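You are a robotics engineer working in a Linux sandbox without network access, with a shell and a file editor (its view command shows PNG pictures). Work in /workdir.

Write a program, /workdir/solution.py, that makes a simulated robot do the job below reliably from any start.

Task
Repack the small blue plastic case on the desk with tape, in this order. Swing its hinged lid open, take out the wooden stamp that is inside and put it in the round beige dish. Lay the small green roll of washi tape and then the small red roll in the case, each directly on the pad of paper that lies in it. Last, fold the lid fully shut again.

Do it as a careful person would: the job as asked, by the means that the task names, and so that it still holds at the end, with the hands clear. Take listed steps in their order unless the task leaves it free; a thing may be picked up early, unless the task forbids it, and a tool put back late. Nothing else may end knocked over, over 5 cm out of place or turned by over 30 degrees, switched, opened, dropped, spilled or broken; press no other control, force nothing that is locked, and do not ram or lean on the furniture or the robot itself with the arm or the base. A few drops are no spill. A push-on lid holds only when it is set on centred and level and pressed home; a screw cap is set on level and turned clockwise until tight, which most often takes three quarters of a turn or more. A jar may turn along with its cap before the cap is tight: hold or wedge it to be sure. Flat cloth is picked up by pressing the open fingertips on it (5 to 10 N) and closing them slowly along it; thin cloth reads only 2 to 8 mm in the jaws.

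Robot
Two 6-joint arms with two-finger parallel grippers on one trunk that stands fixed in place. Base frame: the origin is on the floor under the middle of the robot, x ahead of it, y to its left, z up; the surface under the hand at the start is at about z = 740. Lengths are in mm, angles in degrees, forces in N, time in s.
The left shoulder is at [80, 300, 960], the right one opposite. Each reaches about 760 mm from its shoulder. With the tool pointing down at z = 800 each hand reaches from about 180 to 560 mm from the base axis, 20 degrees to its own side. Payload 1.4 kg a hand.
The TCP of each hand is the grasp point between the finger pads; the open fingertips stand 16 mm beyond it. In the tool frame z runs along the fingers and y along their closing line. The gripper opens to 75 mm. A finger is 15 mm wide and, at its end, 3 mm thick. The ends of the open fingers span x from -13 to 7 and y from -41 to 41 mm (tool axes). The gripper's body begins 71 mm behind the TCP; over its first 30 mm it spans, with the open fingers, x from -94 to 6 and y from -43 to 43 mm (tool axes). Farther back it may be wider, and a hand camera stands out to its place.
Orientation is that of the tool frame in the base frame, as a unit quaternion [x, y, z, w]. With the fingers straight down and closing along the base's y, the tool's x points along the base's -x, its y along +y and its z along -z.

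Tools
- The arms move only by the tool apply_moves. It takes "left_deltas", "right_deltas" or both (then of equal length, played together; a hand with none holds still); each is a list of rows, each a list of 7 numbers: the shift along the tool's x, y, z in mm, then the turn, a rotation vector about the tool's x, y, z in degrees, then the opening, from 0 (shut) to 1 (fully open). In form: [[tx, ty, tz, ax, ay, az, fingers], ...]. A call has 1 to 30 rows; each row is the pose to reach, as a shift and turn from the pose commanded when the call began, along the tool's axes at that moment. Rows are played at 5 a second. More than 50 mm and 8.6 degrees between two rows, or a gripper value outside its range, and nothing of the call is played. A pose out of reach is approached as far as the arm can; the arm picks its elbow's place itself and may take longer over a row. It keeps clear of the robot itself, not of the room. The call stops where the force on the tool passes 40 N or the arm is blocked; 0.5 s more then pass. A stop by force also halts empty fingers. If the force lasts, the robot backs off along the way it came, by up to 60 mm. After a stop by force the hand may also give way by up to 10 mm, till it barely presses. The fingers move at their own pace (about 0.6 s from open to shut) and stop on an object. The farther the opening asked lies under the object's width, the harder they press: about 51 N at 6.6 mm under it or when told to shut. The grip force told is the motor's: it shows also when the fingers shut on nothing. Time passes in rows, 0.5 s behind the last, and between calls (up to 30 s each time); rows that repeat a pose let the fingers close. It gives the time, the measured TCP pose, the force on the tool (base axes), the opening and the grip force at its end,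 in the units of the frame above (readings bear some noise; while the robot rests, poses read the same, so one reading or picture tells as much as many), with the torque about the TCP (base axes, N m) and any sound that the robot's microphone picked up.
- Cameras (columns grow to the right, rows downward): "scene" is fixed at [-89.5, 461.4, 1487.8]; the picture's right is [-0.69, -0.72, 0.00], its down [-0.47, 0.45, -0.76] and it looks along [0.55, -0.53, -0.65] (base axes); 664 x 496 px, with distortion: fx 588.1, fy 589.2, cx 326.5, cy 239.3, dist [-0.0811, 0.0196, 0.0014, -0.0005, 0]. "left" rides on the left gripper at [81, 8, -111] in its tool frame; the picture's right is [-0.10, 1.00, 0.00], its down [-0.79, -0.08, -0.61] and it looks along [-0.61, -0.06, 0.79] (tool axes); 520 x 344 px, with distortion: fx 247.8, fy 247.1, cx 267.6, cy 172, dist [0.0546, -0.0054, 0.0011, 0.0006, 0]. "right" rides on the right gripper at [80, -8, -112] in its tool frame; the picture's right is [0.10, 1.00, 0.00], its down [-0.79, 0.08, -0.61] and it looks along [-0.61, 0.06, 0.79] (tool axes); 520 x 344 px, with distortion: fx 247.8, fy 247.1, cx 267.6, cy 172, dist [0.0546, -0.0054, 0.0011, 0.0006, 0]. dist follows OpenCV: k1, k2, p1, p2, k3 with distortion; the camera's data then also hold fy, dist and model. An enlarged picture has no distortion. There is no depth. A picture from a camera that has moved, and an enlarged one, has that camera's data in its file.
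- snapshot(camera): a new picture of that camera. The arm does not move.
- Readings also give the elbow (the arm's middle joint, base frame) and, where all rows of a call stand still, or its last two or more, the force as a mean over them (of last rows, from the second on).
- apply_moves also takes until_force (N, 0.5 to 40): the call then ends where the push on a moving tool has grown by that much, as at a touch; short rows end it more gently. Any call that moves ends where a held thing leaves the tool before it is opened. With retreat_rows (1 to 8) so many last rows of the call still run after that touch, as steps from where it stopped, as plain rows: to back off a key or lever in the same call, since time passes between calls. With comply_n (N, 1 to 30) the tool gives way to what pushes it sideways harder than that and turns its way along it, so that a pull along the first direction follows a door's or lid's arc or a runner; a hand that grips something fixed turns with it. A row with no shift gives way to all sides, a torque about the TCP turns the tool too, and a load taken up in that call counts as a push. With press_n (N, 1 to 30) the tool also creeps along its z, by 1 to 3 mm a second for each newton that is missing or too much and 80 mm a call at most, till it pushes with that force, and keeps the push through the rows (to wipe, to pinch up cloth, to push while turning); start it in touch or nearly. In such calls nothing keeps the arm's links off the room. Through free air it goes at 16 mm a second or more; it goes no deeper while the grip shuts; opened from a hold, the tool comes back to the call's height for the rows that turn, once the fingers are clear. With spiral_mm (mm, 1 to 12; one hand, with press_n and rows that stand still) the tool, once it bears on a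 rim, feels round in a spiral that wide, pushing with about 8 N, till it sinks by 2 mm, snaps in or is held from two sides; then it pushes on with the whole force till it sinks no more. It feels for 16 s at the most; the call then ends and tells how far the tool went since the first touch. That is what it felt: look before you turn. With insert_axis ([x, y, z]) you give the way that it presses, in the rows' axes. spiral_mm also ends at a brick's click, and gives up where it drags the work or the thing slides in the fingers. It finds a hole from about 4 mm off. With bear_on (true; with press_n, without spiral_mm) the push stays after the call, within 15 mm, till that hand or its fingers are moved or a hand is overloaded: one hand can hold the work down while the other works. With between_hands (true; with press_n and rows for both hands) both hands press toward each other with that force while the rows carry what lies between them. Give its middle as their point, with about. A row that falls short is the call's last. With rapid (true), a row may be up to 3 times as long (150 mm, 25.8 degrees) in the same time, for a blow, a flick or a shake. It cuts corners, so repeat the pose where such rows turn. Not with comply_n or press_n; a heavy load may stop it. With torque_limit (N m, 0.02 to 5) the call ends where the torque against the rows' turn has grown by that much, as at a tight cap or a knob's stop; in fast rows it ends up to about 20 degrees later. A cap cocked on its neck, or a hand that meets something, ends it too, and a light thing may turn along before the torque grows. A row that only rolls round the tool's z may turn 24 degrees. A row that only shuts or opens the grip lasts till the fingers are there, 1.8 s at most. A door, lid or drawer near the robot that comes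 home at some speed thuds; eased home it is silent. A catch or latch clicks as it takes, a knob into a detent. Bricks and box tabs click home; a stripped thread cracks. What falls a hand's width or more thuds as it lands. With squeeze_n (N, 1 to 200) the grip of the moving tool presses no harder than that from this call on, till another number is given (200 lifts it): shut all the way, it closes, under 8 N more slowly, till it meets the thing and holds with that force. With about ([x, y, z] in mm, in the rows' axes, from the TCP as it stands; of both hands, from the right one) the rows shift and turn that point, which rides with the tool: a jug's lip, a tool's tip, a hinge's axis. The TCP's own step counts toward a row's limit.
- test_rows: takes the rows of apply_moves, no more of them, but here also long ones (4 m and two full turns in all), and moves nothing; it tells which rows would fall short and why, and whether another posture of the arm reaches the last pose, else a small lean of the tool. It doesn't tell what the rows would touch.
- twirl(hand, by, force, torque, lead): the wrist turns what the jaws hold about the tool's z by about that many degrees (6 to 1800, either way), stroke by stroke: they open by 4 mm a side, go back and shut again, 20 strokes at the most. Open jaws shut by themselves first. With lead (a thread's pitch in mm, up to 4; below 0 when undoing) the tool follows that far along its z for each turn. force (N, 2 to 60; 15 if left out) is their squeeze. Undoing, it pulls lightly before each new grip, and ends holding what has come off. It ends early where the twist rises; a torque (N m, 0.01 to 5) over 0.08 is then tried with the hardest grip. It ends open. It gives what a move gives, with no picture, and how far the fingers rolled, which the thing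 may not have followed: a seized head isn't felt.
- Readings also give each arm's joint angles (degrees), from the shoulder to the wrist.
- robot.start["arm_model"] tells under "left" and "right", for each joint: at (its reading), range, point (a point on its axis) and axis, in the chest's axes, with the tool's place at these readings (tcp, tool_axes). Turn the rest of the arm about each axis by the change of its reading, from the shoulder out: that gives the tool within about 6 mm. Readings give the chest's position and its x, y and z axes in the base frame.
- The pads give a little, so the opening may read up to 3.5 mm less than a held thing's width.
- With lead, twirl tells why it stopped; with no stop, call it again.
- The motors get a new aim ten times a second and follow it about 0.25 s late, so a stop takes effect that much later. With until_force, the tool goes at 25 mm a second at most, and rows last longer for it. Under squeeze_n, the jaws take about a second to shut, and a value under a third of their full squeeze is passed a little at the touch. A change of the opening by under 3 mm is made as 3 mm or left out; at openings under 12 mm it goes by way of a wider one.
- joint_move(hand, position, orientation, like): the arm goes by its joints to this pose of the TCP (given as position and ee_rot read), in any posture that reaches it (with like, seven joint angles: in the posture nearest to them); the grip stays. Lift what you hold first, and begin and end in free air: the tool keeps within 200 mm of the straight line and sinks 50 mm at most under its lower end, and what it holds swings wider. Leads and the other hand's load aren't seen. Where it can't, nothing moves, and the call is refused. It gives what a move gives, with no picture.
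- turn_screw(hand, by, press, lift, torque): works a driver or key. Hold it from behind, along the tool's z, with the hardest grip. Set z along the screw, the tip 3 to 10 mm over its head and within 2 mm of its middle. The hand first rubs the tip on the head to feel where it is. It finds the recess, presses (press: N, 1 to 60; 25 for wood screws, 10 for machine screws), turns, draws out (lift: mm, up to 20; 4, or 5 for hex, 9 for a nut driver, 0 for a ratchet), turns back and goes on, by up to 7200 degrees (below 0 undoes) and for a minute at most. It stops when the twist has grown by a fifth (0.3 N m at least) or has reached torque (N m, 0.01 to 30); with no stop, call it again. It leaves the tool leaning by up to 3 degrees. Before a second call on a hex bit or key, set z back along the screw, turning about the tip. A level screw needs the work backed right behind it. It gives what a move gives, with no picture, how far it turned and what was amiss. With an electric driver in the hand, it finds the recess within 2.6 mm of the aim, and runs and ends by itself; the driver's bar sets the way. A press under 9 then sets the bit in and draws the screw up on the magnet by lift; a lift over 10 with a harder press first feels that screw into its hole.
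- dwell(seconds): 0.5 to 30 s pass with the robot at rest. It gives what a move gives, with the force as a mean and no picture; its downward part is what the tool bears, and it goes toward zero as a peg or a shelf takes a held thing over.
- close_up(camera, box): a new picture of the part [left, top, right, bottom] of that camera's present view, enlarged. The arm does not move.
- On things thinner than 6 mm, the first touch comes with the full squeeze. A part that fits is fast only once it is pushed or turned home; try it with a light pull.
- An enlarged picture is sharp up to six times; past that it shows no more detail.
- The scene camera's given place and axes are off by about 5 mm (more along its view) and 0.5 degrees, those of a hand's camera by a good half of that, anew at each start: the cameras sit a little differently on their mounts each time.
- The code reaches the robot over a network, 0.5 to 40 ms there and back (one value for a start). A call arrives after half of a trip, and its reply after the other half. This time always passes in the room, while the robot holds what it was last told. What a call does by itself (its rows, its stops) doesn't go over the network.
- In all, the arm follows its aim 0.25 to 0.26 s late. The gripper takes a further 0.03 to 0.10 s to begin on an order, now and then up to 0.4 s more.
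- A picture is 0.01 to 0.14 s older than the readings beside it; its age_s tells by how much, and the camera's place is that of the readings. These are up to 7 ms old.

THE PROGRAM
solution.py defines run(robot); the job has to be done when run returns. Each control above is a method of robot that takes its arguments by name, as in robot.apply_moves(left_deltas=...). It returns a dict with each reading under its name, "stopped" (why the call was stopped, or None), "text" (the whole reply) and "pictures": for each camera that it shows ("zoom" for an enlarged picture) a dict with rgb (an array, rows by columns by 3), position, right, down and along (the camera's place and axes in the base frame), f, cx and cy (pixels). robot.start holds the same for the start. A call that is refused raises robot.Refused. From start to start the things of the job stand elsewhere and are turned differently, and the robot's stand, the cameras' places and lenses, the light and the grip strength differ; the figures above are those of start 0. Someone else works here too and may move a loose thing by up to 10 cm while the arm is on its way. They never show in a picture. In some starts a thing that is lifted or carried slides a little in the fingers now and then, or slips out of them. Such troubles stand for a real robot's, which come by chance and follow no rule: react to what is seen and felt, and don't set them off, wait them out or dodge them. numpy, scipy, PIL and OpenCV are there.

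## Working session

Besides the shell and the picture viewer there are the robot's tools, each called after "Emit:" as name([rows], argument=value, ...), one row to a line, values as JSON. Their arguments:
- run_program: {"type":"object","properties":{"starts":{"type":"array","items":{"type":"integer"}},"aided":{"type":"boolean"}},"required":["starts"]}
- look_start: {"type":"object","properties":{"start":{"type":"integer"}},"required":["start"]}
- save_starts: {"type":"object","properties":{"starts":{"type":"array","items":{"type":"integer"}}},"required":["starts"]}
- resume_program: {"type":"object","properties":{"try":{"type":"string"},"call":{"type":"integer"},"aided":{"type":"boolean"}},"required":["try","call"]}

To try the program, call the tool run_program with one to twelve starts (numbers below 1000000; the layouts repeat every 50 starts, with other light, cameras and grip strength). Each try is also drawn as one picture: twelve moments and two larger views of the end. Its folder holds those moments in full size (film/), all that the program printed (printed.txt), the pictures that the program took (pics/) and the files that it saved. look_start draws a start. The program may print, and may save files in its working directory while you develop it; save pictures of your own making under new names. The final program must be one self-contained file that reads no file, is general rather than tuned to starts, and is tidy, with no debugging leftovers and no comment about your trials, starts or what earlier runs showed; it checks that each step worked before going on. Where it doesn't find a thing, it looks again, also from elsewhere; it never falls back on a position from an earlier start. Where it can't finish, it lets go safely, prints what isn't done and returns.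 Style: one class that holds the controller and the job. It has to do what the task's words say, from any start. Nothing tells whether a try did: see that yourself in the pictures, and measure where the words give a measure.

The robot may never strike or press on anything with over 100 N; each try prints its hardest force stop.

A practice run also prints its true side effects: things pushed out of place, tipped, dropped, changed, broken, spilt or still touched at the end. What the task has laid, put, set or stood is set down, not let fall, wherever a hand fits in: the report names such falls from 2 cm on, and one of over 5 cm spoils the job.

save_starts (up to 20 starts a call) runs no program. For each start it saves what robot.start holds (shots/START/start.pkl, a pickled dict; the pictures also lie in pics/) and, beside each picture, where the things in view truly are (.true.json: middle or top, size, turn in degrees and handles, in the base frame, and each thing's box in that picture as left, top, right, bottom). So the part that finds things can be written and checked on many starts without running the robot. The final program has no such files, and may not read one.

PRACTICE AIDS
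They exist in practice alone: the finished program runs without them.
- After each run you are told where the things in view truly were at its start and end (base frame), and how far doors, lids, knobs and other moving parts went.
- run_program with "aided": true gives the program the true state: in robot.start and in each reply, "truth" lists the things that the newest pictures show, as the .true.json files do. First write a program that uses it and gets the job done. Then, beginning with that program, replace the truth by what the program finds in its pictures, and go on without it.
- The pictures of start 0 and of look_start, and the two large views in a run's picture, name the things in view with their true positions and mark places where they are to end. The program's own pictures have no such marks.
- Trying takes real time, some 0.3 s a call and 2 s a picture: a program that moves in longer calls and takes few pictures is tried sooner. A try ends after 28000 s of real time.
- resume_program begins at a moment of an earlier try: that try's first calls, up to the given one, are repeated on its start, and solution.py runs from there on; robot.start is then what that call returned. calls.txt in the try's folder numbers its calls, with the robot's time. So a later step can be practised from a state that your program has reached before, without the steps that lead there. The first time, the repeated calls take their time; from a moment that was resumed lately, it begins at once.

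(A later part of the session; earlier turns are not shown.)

```bash
cd /workdir; ls; wc -l src/*.py solution.py; cat tools/mk.sh; ls runs | tail -12
```

```text
keep
pics
runs
shots
solution.py
src
start0
tools
view
   710 src/core.py
   446 src/core_old.py
    85 src/dev.py
   471 src/job.py
    46 src/s1.py
    93 src/s2.py
  1266 solution.py
  3117 total
#!/bin/bash
cd /workdir; cat src/core.py src/job.py src/dev.py > solution.py; python -c "import solution"
040_start27
040_start4
040_start5
041_start18
042_start10
042_start18
042_start2
042_start21
042_start3
042_start6
042_start8
042_start9
```

```bash
cd /workdir; cat src/core.py
```

```text
from collections import namedtuple
from contextlib import suppress
from itertools import product

import cv2
import numpy as np
from scipy.ndimage import binary_fill_holes, gaussian_filter, map_coordinates
from scipy.spatial.transform import Rotation

HANDS = ("left", "right")
SIDE = {"left": 1, "right": -1}
DESK = 740.0
PAD = 16.0

JOINTS = [0, 1, 3, 4, 5, 6]
STIFFNESS = np.array([80.0, 80.0, 80.0, 10.0, 10.0, 10.0])
DEAD_BAND = np.array([0.2, 0.7, 0.48, 0.33, 0.35, 0.3])
LINK_FLEX = 0.12
TIP = np.array([0.0, 0.0, 16.0])
TCP = np.zeros(3)

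STAND = 175.0
CLUTTER = [((152, -999, 180), (999, 999, 999)), ((150, -5, -99), (999, 999, 999)), ((150, -999, -99), (999, -365, 999)),
           ((-999, -999, -99), (999, -470, 999)), ((-12, 303, -99), (999, 999, 155))]
GIRTH = {"stamp": 35, "green": 46, "red": 46}
SQUEEZE, PRESS, PRESS_REACH = 8.0, 30.0, 92.0
AJAR, UPRIGHT, WIDE = 2.6, 90.0, 104.0
BERTHS = {"green": (-14, 25, PAD), "red": (25, -20, PAD)}
REACH_IN = 42.0

HEEL = np.array([70.0, 0.0, 0.0])
HINGE = np.array([72.0, 0.0, 57.0])


def turn(x=0.0, y=0.0, z=0.0):
    """Rotation matrix of a rotation vector in degrees."""
    return cv2.Rodrigues(np.radians([x, y, z], dtype=float))[0]


def turn_between(start, end):
    return Rotation.from_matrix(end @ start.T).as_rotvec(degrees=True)


def facing(yaw, pitch):
    """Tool axes with the fingers down, swung by pitch toward the heading yaw."""
    return turn(z=yaw) @ turn(y=-pitch) @ np.diag([-1.0, 1.0, -1.0])


def block(xs, ys, zs):
    return np.array([[x, y, z] for x in xs for y in ys for z in zs], float)


def prism(a, b, radius, zs, steps=5):
    """Corners of an upright prism over a rounded rectangle of half sides a and b."""
    ring = [(sx * (a - radius + radius * np.cos(t)), sy * (b - radius + radius * np.sin(t)))
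            for sx in (1, -1) for sy in (1, -1) for t in np.linspace(0, np.pi / 2, steps)]
    return np.array([[x, y, z] for x, y in ring for z in zs])


BODY = prism(69.8, 79.7, 11.5, (0, 56))
FACES = [sign * (BODY - BODY.mean(0))[:, axis] > np.ptp(BODY[:, axis]) / 2 - 12 for axis in range(3) for sign in (1, -1)]
LID = block((-69.5, 69.5), (-79.5, 79.5), (56, 59))
TAB = block((-78, -69.5), (-20, 20), (56, 59.5))
LABEL = block((-70.1,), (-45.8, 45.8), (15.4, 36.5))
MOUTH = block((-68, 68), (-78, 78), (56,))
ROLL = prism(24, 24, 24, (0, 15), 9)
CORE = prism(17, 17, 17, (15,), 9)
ROLLS = ("green", "red")
SHAPES = {"green": ROLL, "red": ROLL, "stamp": block((-25, 25), (-18, 18), (0, 30)),
          "dish": np.vstack([prism(38, 38, 38, (0,), 9), prism(48, 48, 48, (36,), 9)])}
HUES = {"case": (208, 22, 0.28, 1.0), "green": (122, 35, 0.22, 1.0), "red": (358, 14, 0.45, 1.0),
        "dish": (26, 13, 0.16, 0.65), "stamp": (35, 13, 0.2, 0.8)}


def hand_outline(width, roll):
    """Points over the hull of a hand and of its wrist, which doesn't roll with it, in the tool frame."""
    parts = [block((-94, 6), (-43, 43), (-71, -101)),
             block((-97, 35), (-32, 32), (-134, -200)) @ turn(z=-roll).T + [-43.5, 0, 0],
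             np.array([[x, y, z] for x, z in ((98, -98), (64, -124), (114, -119), (80, -145)) for y in (-30, 30)])]
    for side in (1, -1):
        parts.append(np.array([[-5, 3, 16], [6, 3, 16], [0, 32, -58], [-86, 32, -58]]) * [1, side, 1]
                     + [0, side * width / 2, 0])
    return np.vstack([(part + (part[:, None] - part) * share).reshape(-1, 3)
                      for part in parts for share in (0.125, 0.25, 0.375, 0.5)])


# A pose for a point of the tool, with the jaws' opening (mm) and the force to exert there.
Aim = namedtuple("Aim", "at axes width point force", defaults=(None, TIP, np.zeros(3)))
# A thing in the jaws: their opening on it, its foot and its corners in the tool frame, and the aim at which it was taken.
Held = namedtuple("Held", "hand girth foot corners source")


class Repacker:
    def __init__(self, robot):
        self.robot = robot
        self.now = start = robot.start
        self.chest = np.array(start["chest position"], float), np.array(start["chest axes"], float).T
        self.joints, self.sent, self.width, self.mount, self.seen_at = {}, {}, {}, {}, {}
        self.bias = {h: np.zeros(6) for h in HANDS}
        self.way = {h: np.zeros(6) for h in HANDS}
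        self.goal, self.load, self.rough_mount = {}, {}, {}
        self.take_reading(start)
        self.slots, spreads = {}, []
        for name, spread in (("left", [2.0] * 6 + [0.5] * 3 + [0.4] * 3), ("right", [2.0] * 6 + [0.5] * 3 + [0.4] * 3),
                             ("scene", [5] * 3 + [0.5] * 3), ("case", [0] * 6), ("dish", [0] * 4), ("green", [0] * 4),
                             ("red", [0] * 4), ("stamp", [0] * 4)):
            self.slots[name] = np.arange(len(spreads), len(spreads) + len(spread))
            spreads += spread
        self.state = np.zeros(len(spreads))
        self.cover = np.diag(np.square(spreads) + 1e-4)
        self.known, self.handled, self.adrift = set(), set(), set()
        self.anchor = self.home = self.held = self.picture = None
        self.tilts = (0,)
        for hand in HANDS:
            self.resync(hand)
            self.width[hand] = min(75.0, start[hand + "_width"])
            self.find_mount(hand)

    # ------------------------------------------------------------------ arms

    def chain(self, hand, angles):
        """TCP position, axes and Jacobian (m and rad) at these joint angles."""
        model = self.robot.start["arm_model"][hand]
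        shift, spin = self.chest
        points, axes = [], []
        for joint, angle in zip(JOINTS, angles):
            axis, point = np.array(model["axis"][joint]), np.array(model["point"][joint])
            axis = axis / np.linalg.norm(axis)
            points.append(spin @ point + shift)
            axes.append(spin @ axis)
            step = turn(*axis * (angle - model["at"][joint]))
            shift, spin = spin @ (point - step @ point) + shift, spin @ step
        tcp, axes = spin @ np.array(model["tcp"]) + shift, np.array(axes)
        u, _, v = np.linalg.svd(np.array(model["tool_axes"]).T)
        return tcp, spin @ u @ v, np.vstack([np.cross(axes, tcp - np.array(points)).T / 1000, axes.T])

    def solve(self, hand, tcp, axes, angles):
        """Joint angles for a pose, starting from nearby ones."""
        for _ in range(25):
            at, spin, jacobian = self.chain(hand, angles)
            miss = np.r_[(tcp - at) / 1000, np.radians(turn_between(spin, axes))]
            if np.abs(miss).max() < 2e-5:
                break
            step = np.degrees(np.linalg.solve(jacobian.T @ jacobian + 1e-5 * np.eye(6), jacobian.T @ miss))
            angles = angles + step / max(1.0, np.abs(step).max() / 20)
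        return angles

    def take_reading(self, reply):
        self.now = reply
        for hand in HANDS:
            axes = Rotation.from_quat(reply[hand + "_ee_rot"]).as_matrix()
            rough = np.array(reply[hand + "_joint angles"])[JOINTS]
            self.joints[hand] = self.solve(hand, np.array(reply[hand + "_position"]), axes, rough)

    def resync(self, hand):
        """After a stop the robot aims at where the arm stands."""
        self.sent[hand] = self.joints[hand].copy()
        self.bias[hand], self.way[hand] = np.zeros(6), np.zeros(6)
        self.goal[hand], self.load[hand] = None, np.zeros(6)

    def true_joints(self, hand, state=None):
        state = self.state if state is None else state
        return self.joints[hand] + state[self.slots[hand][:6]] - LINK_FLEX * (self.sent[hand] - self.joints[hand])

    def where(self, hand, point=TIP):
        """Where a point of the tool truly is, and the tool's axes."""
        tcp, axes, _ = self.chain(hand, self.true_joints(hand))
        return tcp + axes @ point, axes

    def command(self, hand, angles, load):
        """Joint command that holds the arm at these true angles under a load (N and N m at the TCP)."""
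        bend = np.degrees(self.chain(hand, angles)[2].T @ load / STIFFNESS)
        lead = self.bias[hand] + DEAD_BAND * self.way[hand]
        return angles - self.state[self.slots[hand][:6]] + (1 + LINK_FLEX) * bend + lead

    def move(self, step=35.0, swing=6.0, rest=1, **paths):
        """Lead the named hands together through their lists of aims. False if the move was cut short."""
        paths = {h: p if isinstance(p, list) else [p] for h, p in paths.items()}
        angles = {h: self.true_joints(h) if self.goal[h] is None else self.goal[h] for h in paths}
        rows = []
        for aims in zip(*paths.values()):
            legs, count = {}, 1
            for hand, aim in zip(paths, aims):
                tcp, axes, _ = self.chain(hand, angles[hand])
                begin, twist = tcp + axes @ aim.point, turn_between(axes, aim.axes)
                load = np.r_[aim.force, np.cross(aim.axes @ aim.point / 1000, aim.force)]
                legs[hand] = aim, begin, axes, twist, self.load[hand], load
                effort = 6 * np.linalg.norm(load[:3] - self.load[hand][:3])
                count = max(count, int(np.ceil((np.linalg.norm(aim.at - begin) + effort) / step)),
                            int(np.ceil(np.linalg.norm(twist) / swing)))
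            for part in np.arange(1, count + 1) / count:
                row = {}
                for hand, (aim, begin, axes, twist, old, new) in legs.items():
                    spin = turn(*twist * part) @ axes
                    reached = self.solve(hand, begin + (aim.at - begin) * part - spin @ aim.point, spin, angles[hand])
                    self.way[hand] = np.clip(self.way[hand] + (reached - angles[hand]) / 0.3, -1, 1)
                    self.bias[hand] *= np.exp(-np.abs(reached - angles[hand]) / 3)
                    angles[hand], self.load[hand] = reached, old + (new - old) * part
                    if aim.width is not None:
                        self.width[hand] = aim.width
                    row[hand] = self.command(hand, reached, self.load[hand]), self.width[hand]
                rows.append(row)
        self.goal.update(angles)
        arrived = self.play(rows + rows[-1:] * rest)
        if arrived and rest > 1:
            self.catch_up(*paths)
        return arrived

    def catch_up(self, *hands):
        """A stop in touch leaves the robot aiming beyond the hand; back in free air, the readings tell by how much."""
        for hand in hands:
            if hand in self.adrift and not self.load[hand].any():
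                self.adrift.remove(hand)
                self.sent[hand] = self.joints[hand] + DEAD_BAND * self.way[hand]

    def play(self, rows, **options):
        """Send rows of joint commands and openings, split so that they keep the robot's limits."""
        hands = list(rows[0])
        poses, before = [], {h: self.sent[h] for h in hands}
        for row in rows:
            count = 1
            for hand in hands:
                a, b = self.chain(hand, before[hand]), self.chain(hand, row[hand][0])
                count = max(count, int(np.ceil(np.linalg.norm(b[0] - a[0]) / 45)),
                            int(np.ceil(np.linalg.norm(turn_between(a[1], b[1])) / 7.5)))
            for part in np.arange(1, count + 1) / count:
                poses.append({h: (before[h] + (row[h][0] - before[h]) * part, row[h][1]) for h in hands})
            before = {h: row[h][0] for h in hands}
        for first in range(0, len(poses), 30):
            batch, deltas = poses[first:first + 30], {}
            for hand in hands:
                origin, axes, _ = self.chain(hand, self.sent[hand])
                deltas[hand + "_deltas"] = lines = []
                for pose in batch:
                    tcp, spin, _ = self.chain(hand, pose[hand][0])
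                    line = np.r_[axes.T @ (tcp - origin), axes.T @ turn_between(axes, spin), pose[hand][1] / 75]
                    lines.append(line.tolist())
            try:
                self.take_reading(self.robot.apply_moves(**deltas, **options))
            except self.robot.Refused as refusal:
                self.goal.update(dict.fromkeys(hands))
                raise RuntimeError(refusal) from refusal
            self.sent.update({h: batch[-1][h][0] for h in hands})
            if self.now["stopped"] or "out of reach" in self.now["text"]:
                for hand in HANDS if self.now["stopped"] else hands:
                    self.resync(hand)
                self.adrift.update(hands)
                return False
        return True

    def settle(self, *hands, within=1.8, tries=3):
        """In free air, work off what joint friction and sag leave of the way to the last aim."""
        for _ in range(tries):
            row = {}
            for hand in hands:
                if self.goal[hand] is None:
                    continue
                tcp, axes, _ = self.chain(hand, self.goal[hand])
                short = np.linalg.norm(tcp + axes @ TIP - self.where(hand)[0])
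                if short > 14:
                    raise RuntimeError("something holds the arm back")
                if short < within:
                    continue
                miss = self.goal[hand] - self.true_joints(hand)
                way = np.where(np.abs(miss) > 0.08, np.sign(miss), self.way[hand])
                self.bias[hand] += np.where(way * self.way[hand] > 0.5, 0.7, 0.1) * miss
                self.way[hand] = way
                row[hand] = self.command(hand, self.goal[hand], self.load[hand]), self.width[hand]
            if not row:
                break
            self.play([row, row])

    def grip(self, hand, width, rows=1, **options):
        self.width[hand] = width
        return self.play([{hand: (self.sent[hand], width)}] * rows, **options)

    def go(self, **how):
        """A move that has to arrive."""
        if not self.move(**how):
            raise RuntimeError(self.now["stopped"] or "a pose was out of reach")

    def posture(self, hand, aim):
        """Joint angles at an aim and the degrees by which they keep within their ranges, below zero if out of reach."""
        model, tcp = self.robot.start["arm_model"][hand], aim.at - aim.axes @ aim.point
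        angles = self.solve(hand, tcp, aim.axes, np.array(model["at"])[JOINTS])
        at, axes, _ = self.chain(hand, angles)
        if np.linalg.norm(at - tcp) + np.linalg.norm(turn_between(axes, aim.axes)) > 1:
            return angles, -99.0
        low, high = np.array(model["range"])[JOINTS].T
        return angles, min((angles - low - [0, 0, 20, 0, 0, 0]).min(), (high - angles).min())

    # ---------------------------------------------------------------- vision

    @staticmethod
    def project(camera, points):
        lens, origin, axes = camera
        local = (points - origin) @ axes
        x, y = local[:, :2].T / np.maximum(local[:, 2], 5)
        k1, k2, p1, p2 = lens.get("dist", np.zeros(5))[:4]
        r = np.minimum(x * x + y * y, 3)
        gain = 1 + k1 * r + k2 * r * r
        return np.c_[lens["f"] * (x * gain + 2 * p1 * x * y + p2 * (r + 2 * x * x)) + lens["cx"],
< truncated lines 303-460 >
... body.mean(0), camera[1] - body[face].mean(0)
            if 0 < normal @ ray < 0.36 * np.linalg.norm(normal) * np.linalg.norm(ray):
                yield face

    def match(self, name, picture, maps, thing, state, reach):
        """Pair outline points of a thing with edges in the picture."""
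        camera, solids = self.camera(name, picture, state), self.solids(thing, state)
        jobs, pairs, image = [(0, slice(None), [], 1)], [], maps["bulk" if thing == "case" and reach > 10 else thing]
        if thing == "case":
            lid, body, tab, label = solids
            jobs = [(0, slice(None), [(body, 1), (tab, -1)], 1), (1, slice(None), [(lid, -1.5), (tab, -1)], 1)]
            jobs += [(1, face, [], -1) for face in self.glare(camera, body)]
            front = np.cross(label[1] - label[0], label[2] - label[0])
            if reach <= 6 and front @ (camera[1] - label[0]) > 30 * np.linalg.norm(front):
                jobs.append((3, slice(None), [], -1))
        for part, corners, covers, sign in jobs:
            mix, pixels, normals = self.silhouette(camera, solids[part][corners], covers)
            if len(mix):
                found, good = self.find_edges(sign * image, pixels, normals, reach, 0.06)
                beyond = {key: map_coordinates(maps[key], (found + 3 * normals).T[::-1], order=1, mode="nearest")
                          for key in ("hand", "light", "case")}
                good &= beyond["hand"] < 0.3 if thing == "stamp" else beyond["light"] > (0.3 if thing in ROLLS else 0.45)
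                own, case = (np.linalg.norm(state[self.slots[key]][:3] - camera[1]) for key in (thing, "case"))
                if thing not in ("case", "stamp") and case < own + 50:
                    good &= beyond["case"] < 0.15
                pairs.append((part, mix[good] @ np.eye(len(solids[part]))[corners], found[good], normals[good]))
        return pairs

    def track(self, name, picture, maps, thing, guess):
        """Fit a thing's outline to a picture, and with it the camera's and the arm's errors.

        Gives the fit's merit, the number of outline points that lie on an edge, the new state and its covariance.
        """
        state = self.state.copy()
        state[self.slots[thing]] = guess
        used = np.r_[self.slots[name], self.slots[thing]]
        information = np.linalg.inv(self.cover[np.ix_(used, used)])

        def residual(values):
            trial = state.copy()
            trial[used] = values
            camera, solids = self.camera(name, picture, trial), self.solids(thing, trial)
            return np.concatenate([((self.project(camera, mix @ solids[part]) - found) * normals).sum(1)
                                   for part, mix, found, normals in pairs])
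        for reach in (26, 14, 10, 6, 4, 3, 2)[thing != "case":]:
            pairs = self.match(name, picture, maps, thing, state, reach)
            if sum(len(pair[1]) for pair in pairs) < 8:
                return -np.inf, 0, self.state, self.cover
            state[used], gained = self.regress(residual, state[used], self.state[used], information, reach / 4,
                                               1.5 + reach / 4, 5)
        hits, change = np.exp(-0.5 * residual(state[used]) ** 2).sum(), state[used] - self.state[used]
        gain = self.cover[:, used] @ information
        cover = self.cover - gain @ (self.cover[np.ix_(used, used)] - np.linalg.inv(information + gained)) @ gain.T
        return hits - 0.5 * change @ information @ change, hits, self.state + gain @ change, (cover + cover.T) / 2

    def snap(self, name):
        """A new picture. An arm's errors are the less certain the farther it has moved since its last one."""
        picture = self.robot.snapshot(camera=name)["pictures"][name]
        if name != "scene":
            origin, axes = self.nominal(picture)
            spin = axes @ self.mount[name][1].T
            self.joints[name] = self.solve(name, origin - spin @ self.rough_mount[name], spin, self.joints[name])
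            travel = np.abs(self.joints[name] - self.seen_at.get(name, self.joints[name]))
            self.doubt(name, 0.08 + 0.008 * travel + 0.002 * travel.max())
            self.seen_at[name] = self.joints[name].copy()
        return picture

    def view(self, name, picture):
        """A camera and the colour masks of its picture, without the green pad and what is in the jaws."""
        camera, masks = self.camera(name, picture, self.state), self.colours(picture)[1]
        if "case" in self.known:
            masks["green"] &= ~self.region(camera, self.on_case(BODY))
        if self.held and self.holds(self.held.hand):
            at, axes = self.where(self.held.hand, TCP)
            free = ~self.region(camera, at + 1.3 * self.held.corners @ axes.T)
            masks = {key: mask & free for key, mask in masks.items()}
        return camera, masks

    def region(self, camera, corners):
        """The pixels that a convex solid covers."""
        inside = np.zeros(camera[0]["rgb"].shape[:2], np.uint8)
        if (corners.mean(0) - camera[1]) @ camera[2][:, 2] > 10:
            outline = self.project(camera, corners).clip(-2000, 2000).astype(np.int32)
            cv2.fillConvexPoly(inside, cv2.convexHull(outline), 1)
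        return inside > 0

    def agreement(self, name, view, state):
        """How well a thing's outline at this state covers its colour in a view: about 1 at best."""
        camera, masks = view
        height, width = masks[name].shape
        solids = self.solids(name, state)[:2]
        if ((np.vstack(solids).mean(0) - camera[1]) @ camera[2][:, 2]) < 30:
            return 0.0
        hulls = [cv2.convexHull(self.project(camera, solid).clip(-2000, 2000).astype(np.float32))[:, 0]
                 for solid in solids]
        area, corners = max(cv2.contourArea(hull) for hull in hulls) + 1, np.vstack(hulls)
        band = int(2 + 0.12 * np.sqrt(area))
        low = np.maximum(corners.min(0) - band, 0).astype(int)
        high = np.minimum(corners.max(0) + band + 1, (width, height)).astype(int)
        if (high <= low).any():
            return 0.0
        zones, window = np.zeros((high - low)[::-1], np.uint8), np.s_[low[1]:high[1], low[0]:high[0]]
        hulls = [np.round((hull - low) * 8).astype(np.int32) for hull in hulls]
        cv2.polylines(zones, hulls, True, 1, 2 * band, shift=3)
        for hull in hulls:
            cv2.fillConvexPoly(zones, hull, 2, shift=3)
        pose = state[self.slots[name]]
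        patches = [(CORE + pose[:3], 3)] if name in ROLLS else []
        if name == "case":
            patches = [(solids[1][face], 4) for face in self.glare(camera, solids[1])]
            patches += [(self.on_case(MOUTH, pose), 3)] if pose[5] > 45 else []
        for patch, zone in patches:
            patch = np.round((self.project(camera, patch).clip(-2000, 2000) - low) * 8).astype(np.int32)
            cv2.fillConvexPoly(zones, cv2.convexHull(patch), zone, shift=3)
        own, bare, blue, every = (np.bincount(zones[mask[window]], minlength=5)
                                  for mask in (masks[name], masks["bare"], masks["case"], np.ones((height, width), bool)))
        seen = own[2] + own[4] + bare[2]
        cover = (own[2] + own[4] - own[1] - 0.5 * bare[2]) / (seen + 0.5 * max(area - seen - every[3], 0) + 1)
        return cover * min(1.0, 2.5 * (bare[1] + blue[1]) / (every[1] + 1)) if cover > 0 else cover

    def spots(self, name, view, level):
        """Where the larger patches of a thing's colour lie, were they at this height."""
        (lens, origin, axes), masks = view
        joined = cv2.morphologyEx(masks[name].astype(np.uint8), cv2.MORPH_CLOSE, np.ones((5, 5), np.uint8))
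        _, _, stats, middles = cv2.connectedComponentsWithStats(joined)
        size, found = np.ptp(BODY if name == "case" else SHAPES[name], axis=0).prod() ** (2 / 3), []
        for area, (u, v) in zip(stats[1:, 4], middles[1:]):
            ray = axes @ [(u - lens["cx"]) / lens["f"], (v - lens["cy"]) / lens["f"], 1]
            depth = (level - origin[2]) / min(ray[2], -1e-3)
            spot = origin + ray * depth
            if 240 < spot[0] < 700 and abs(spot[1]) < 560 and 0.1 < area * (depth / lens["f"]) ** 2 / size < 6:
                found.append((area, spot))
        return [spot for _, spot in sorted(found, key=lambda pair: -pair[0])[:4]]

    def polish(self, name, views, pose, steps):
        """Shift and turn a pose by ever smaller steps till it agrees best with the views."""
        state = self.state.copy()

        def worth(trial):
            state[self.slots[name]] = trial
            each = [self.agreement(name, view, state) for view in views]
            return sum(max(part, 0.2 * part) for part in each), max(each)
        best = worth(pose)
        for scale in (1, 0.5, 0.25, 0.12):
            for _ in range(6):
                moves = [sign * scale * row for row in np.diag(steps) if row.any() for sign in (1, -1)]
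                gain, shift = max(((worth(pose + row), row) for row in moves), key=lambda pair: pair[0])
                if gain <= best:
                    break
                best, pose = gain, pose + shift
        return best, pose

    def search(self, name, views, postures):
        """The pose in which a thing agrees best with the views, and its agreement with the best of them."""
        guesses = [self.belief(name)] if name in self.known else []
        for posture in postures:
            state = self.state.copy()
            state[self.slots[name]] = posture
            middle = np.vstack(self.solids(name, state)[:2]).mean(0)
            for view in views:
                for spot in self.spots(name, view, middle[2]):
                    guesses.append(posture + np.pad((spot - middle)[:2], (0, len(posture) - 2)))
        steps = {"case": [24, 24, 0, 12, 0, 0], "stamp": [10, 10, 0, 24]}.get(name, [12, 12, 0, 0])
        results = [self.polish(name, views, guess, steps) for guess in guesses]
        results = [(total - 0.05 * (index > 0), best, pose) for index, ((total, best), pose) in enumerate(results)
                   if name == "case" or abs(self.ground(name, pose) - pose[2]) < 8]
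        return max(results, key=lambda result: result[0], default=(0, 0, None))[:0:-1]

    def ground(self, name, spot):
        """Height of what a thing rests on at this place."""
        if "case" in self.known and name != "dish":
            case = self.belief("case")
            if (np.abs((spot[:2] - case[:2]) @ turn(z=case[3])[:2, :2]) < [70, 80]).all():
                return DESK + PAD
        return DESK

    def postures(self, name):
        """The ways in which a thing may rest, as poses at the base's origin."""
        if name != "case":
            levels = (DESK, DESK + PAD) if name == "stamp" else (DESK,)
            return [np.array([0, 0, level, 0.0]) for level in levels]
        yaw, _, lid = self.belief("case")[3:]
        return [np.array([0, 0, DESK, yaw, tilt, lid]) for tilt in self.tilts]

    def lid_is_up(self):
        return self.belief("case")[5] > 45

    def adopt(self, name, pose):
        spread = {"case": [25, 25, 0.3, 10, 1.5 if pose[-2] > 45 else 0, 4 if pose[-1] > 45 else 0],
                  "stamp": [25, 25, 1, 20]}.get(name, [25, 25, 0.3, 0])
        self.assume(name, pose, spread)

    def fits(self, camera, picture, name, pose):
        """Fits of a thing to a picture: from where it is believed to be, and afresh from about this pose."""
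        maps, before = self.colours(picture)[0], (self.state.copy(), self.cover.copy(), set(self.known))
        if name in self.known:
            self.doubt(name, [1.0, 1.0, 0, 0.5])
            yield from [self.track(camera, picture, maps, name, guess) for guess in (self.belief(name), pose)]
        self.adopt(name, pose)
        for nudge in np.array([[0, 0], [12, 0], [-12, 0], [0, 12], [0, -12]])[:5 if name == "case" else 1]:
            merit, *rest = self.track(camera, picture, maps, name, pose + np.pad(nudge, (0, len(pose) - 2)))
            yield merit - 6 - 0.05 * abs(merit), *rest
        self.state, self.cover, self.known = before

    def see(self, camera, name):
        """Measure a thing in a new picture, wherever it shows in it. False if it doesn't show well."""
        self.picture = picture = self.snap(camera)
        pose, score = self.search(name, [self.view(camera, picture)], self.postures(name))
        if score < 0.3 and name != "case" or pose is None:
            return False
        before, fits = (self.state.copy(), self.cover.copy()), list(self.fits(camera, picture, name, pose))
        if name == "case" and not self.lid_is_up():
            pose[5] = self.state[self.slots[name][5]] = AJAR if pose[5] < AJAR / 2 else 0
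            fits += [(merit - 3, *rest) for merit, *rest in self.fits(camera, picture, name, pose)]
        _, hits, self.state, self.cover = max(fits, key=lambda fit: fit[0])
        least = 60 if name == "case" else 12
        if hits >= least * (1 if self.agreement(name, self.view(camera, picture), self.state) > 0.4 else 2):
            self.known.add(name)
            return True
        self.state, self.cover = before
        return name in self.known - {"case"} and self.agreement(name, self.view(camera, picture), self.state) > 0.6

    def patch(self, camera, corners):
        """The pixels of the last picture that show a convex patch and aren't hidden by the hand."""
        inside = self.region(self.camera(camera, self.picture, self.state), corners)
        return inside & (self.colours(self.picture)[0]["hand"] == 0)

    def see_in_case(self, camera, name):
        """Find a roll on the pad in the last picture, by its coloured top round a pale core."""
        view, colour = self.camera(camera, self.picture, self.state), self.colours(self.picture)[0][name]
        spots = self.on_case(block(np.arange(-46, 47, 2), np.arange(-56, 57, 2), (PAD,)))
        ring = np.array([turn(z=angle)[:, 0] for angle in range(0, 360, 15)])
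        far = ring[ring @ (spots.mean(0) - view[1]) > 0]

        def sample(points):
            pixels = self.project(view, (spots[:, None] + points).reshape(-1, 3))
            return map_coordinates(colour, pixels.T[::-1], order=1).reshape(len(spots), -1)
        top, core = sample(20.5 * ring + [0, 0, 15]), sample(np.vstack([15.7 * ring + [0, 0, 15], 15 * far + [0, 0, 12]]))
        contrast = np.percentile(top, 20, axis=1) - np.percentile(np.abs(core), 80, axis=1)
        self.known.discard(name)
        if contrast.max() > 0.05:
            self.assume(name, [*spots[np.argmax(contrast)], 0], [2, 2, 0, 0])
        return name in self.known

    def spy(self, name):
        """Find a thing roughly with all the cameras as they stand."""
        views = [self.view(camera, self.snap(camera)) for camera in ("scene", *HANDS)]
        pose, score = self.search(name, views, self.postures(name))
        if score > 0.35:
            self.adopt(name, pose)
        return score > 0.35
```

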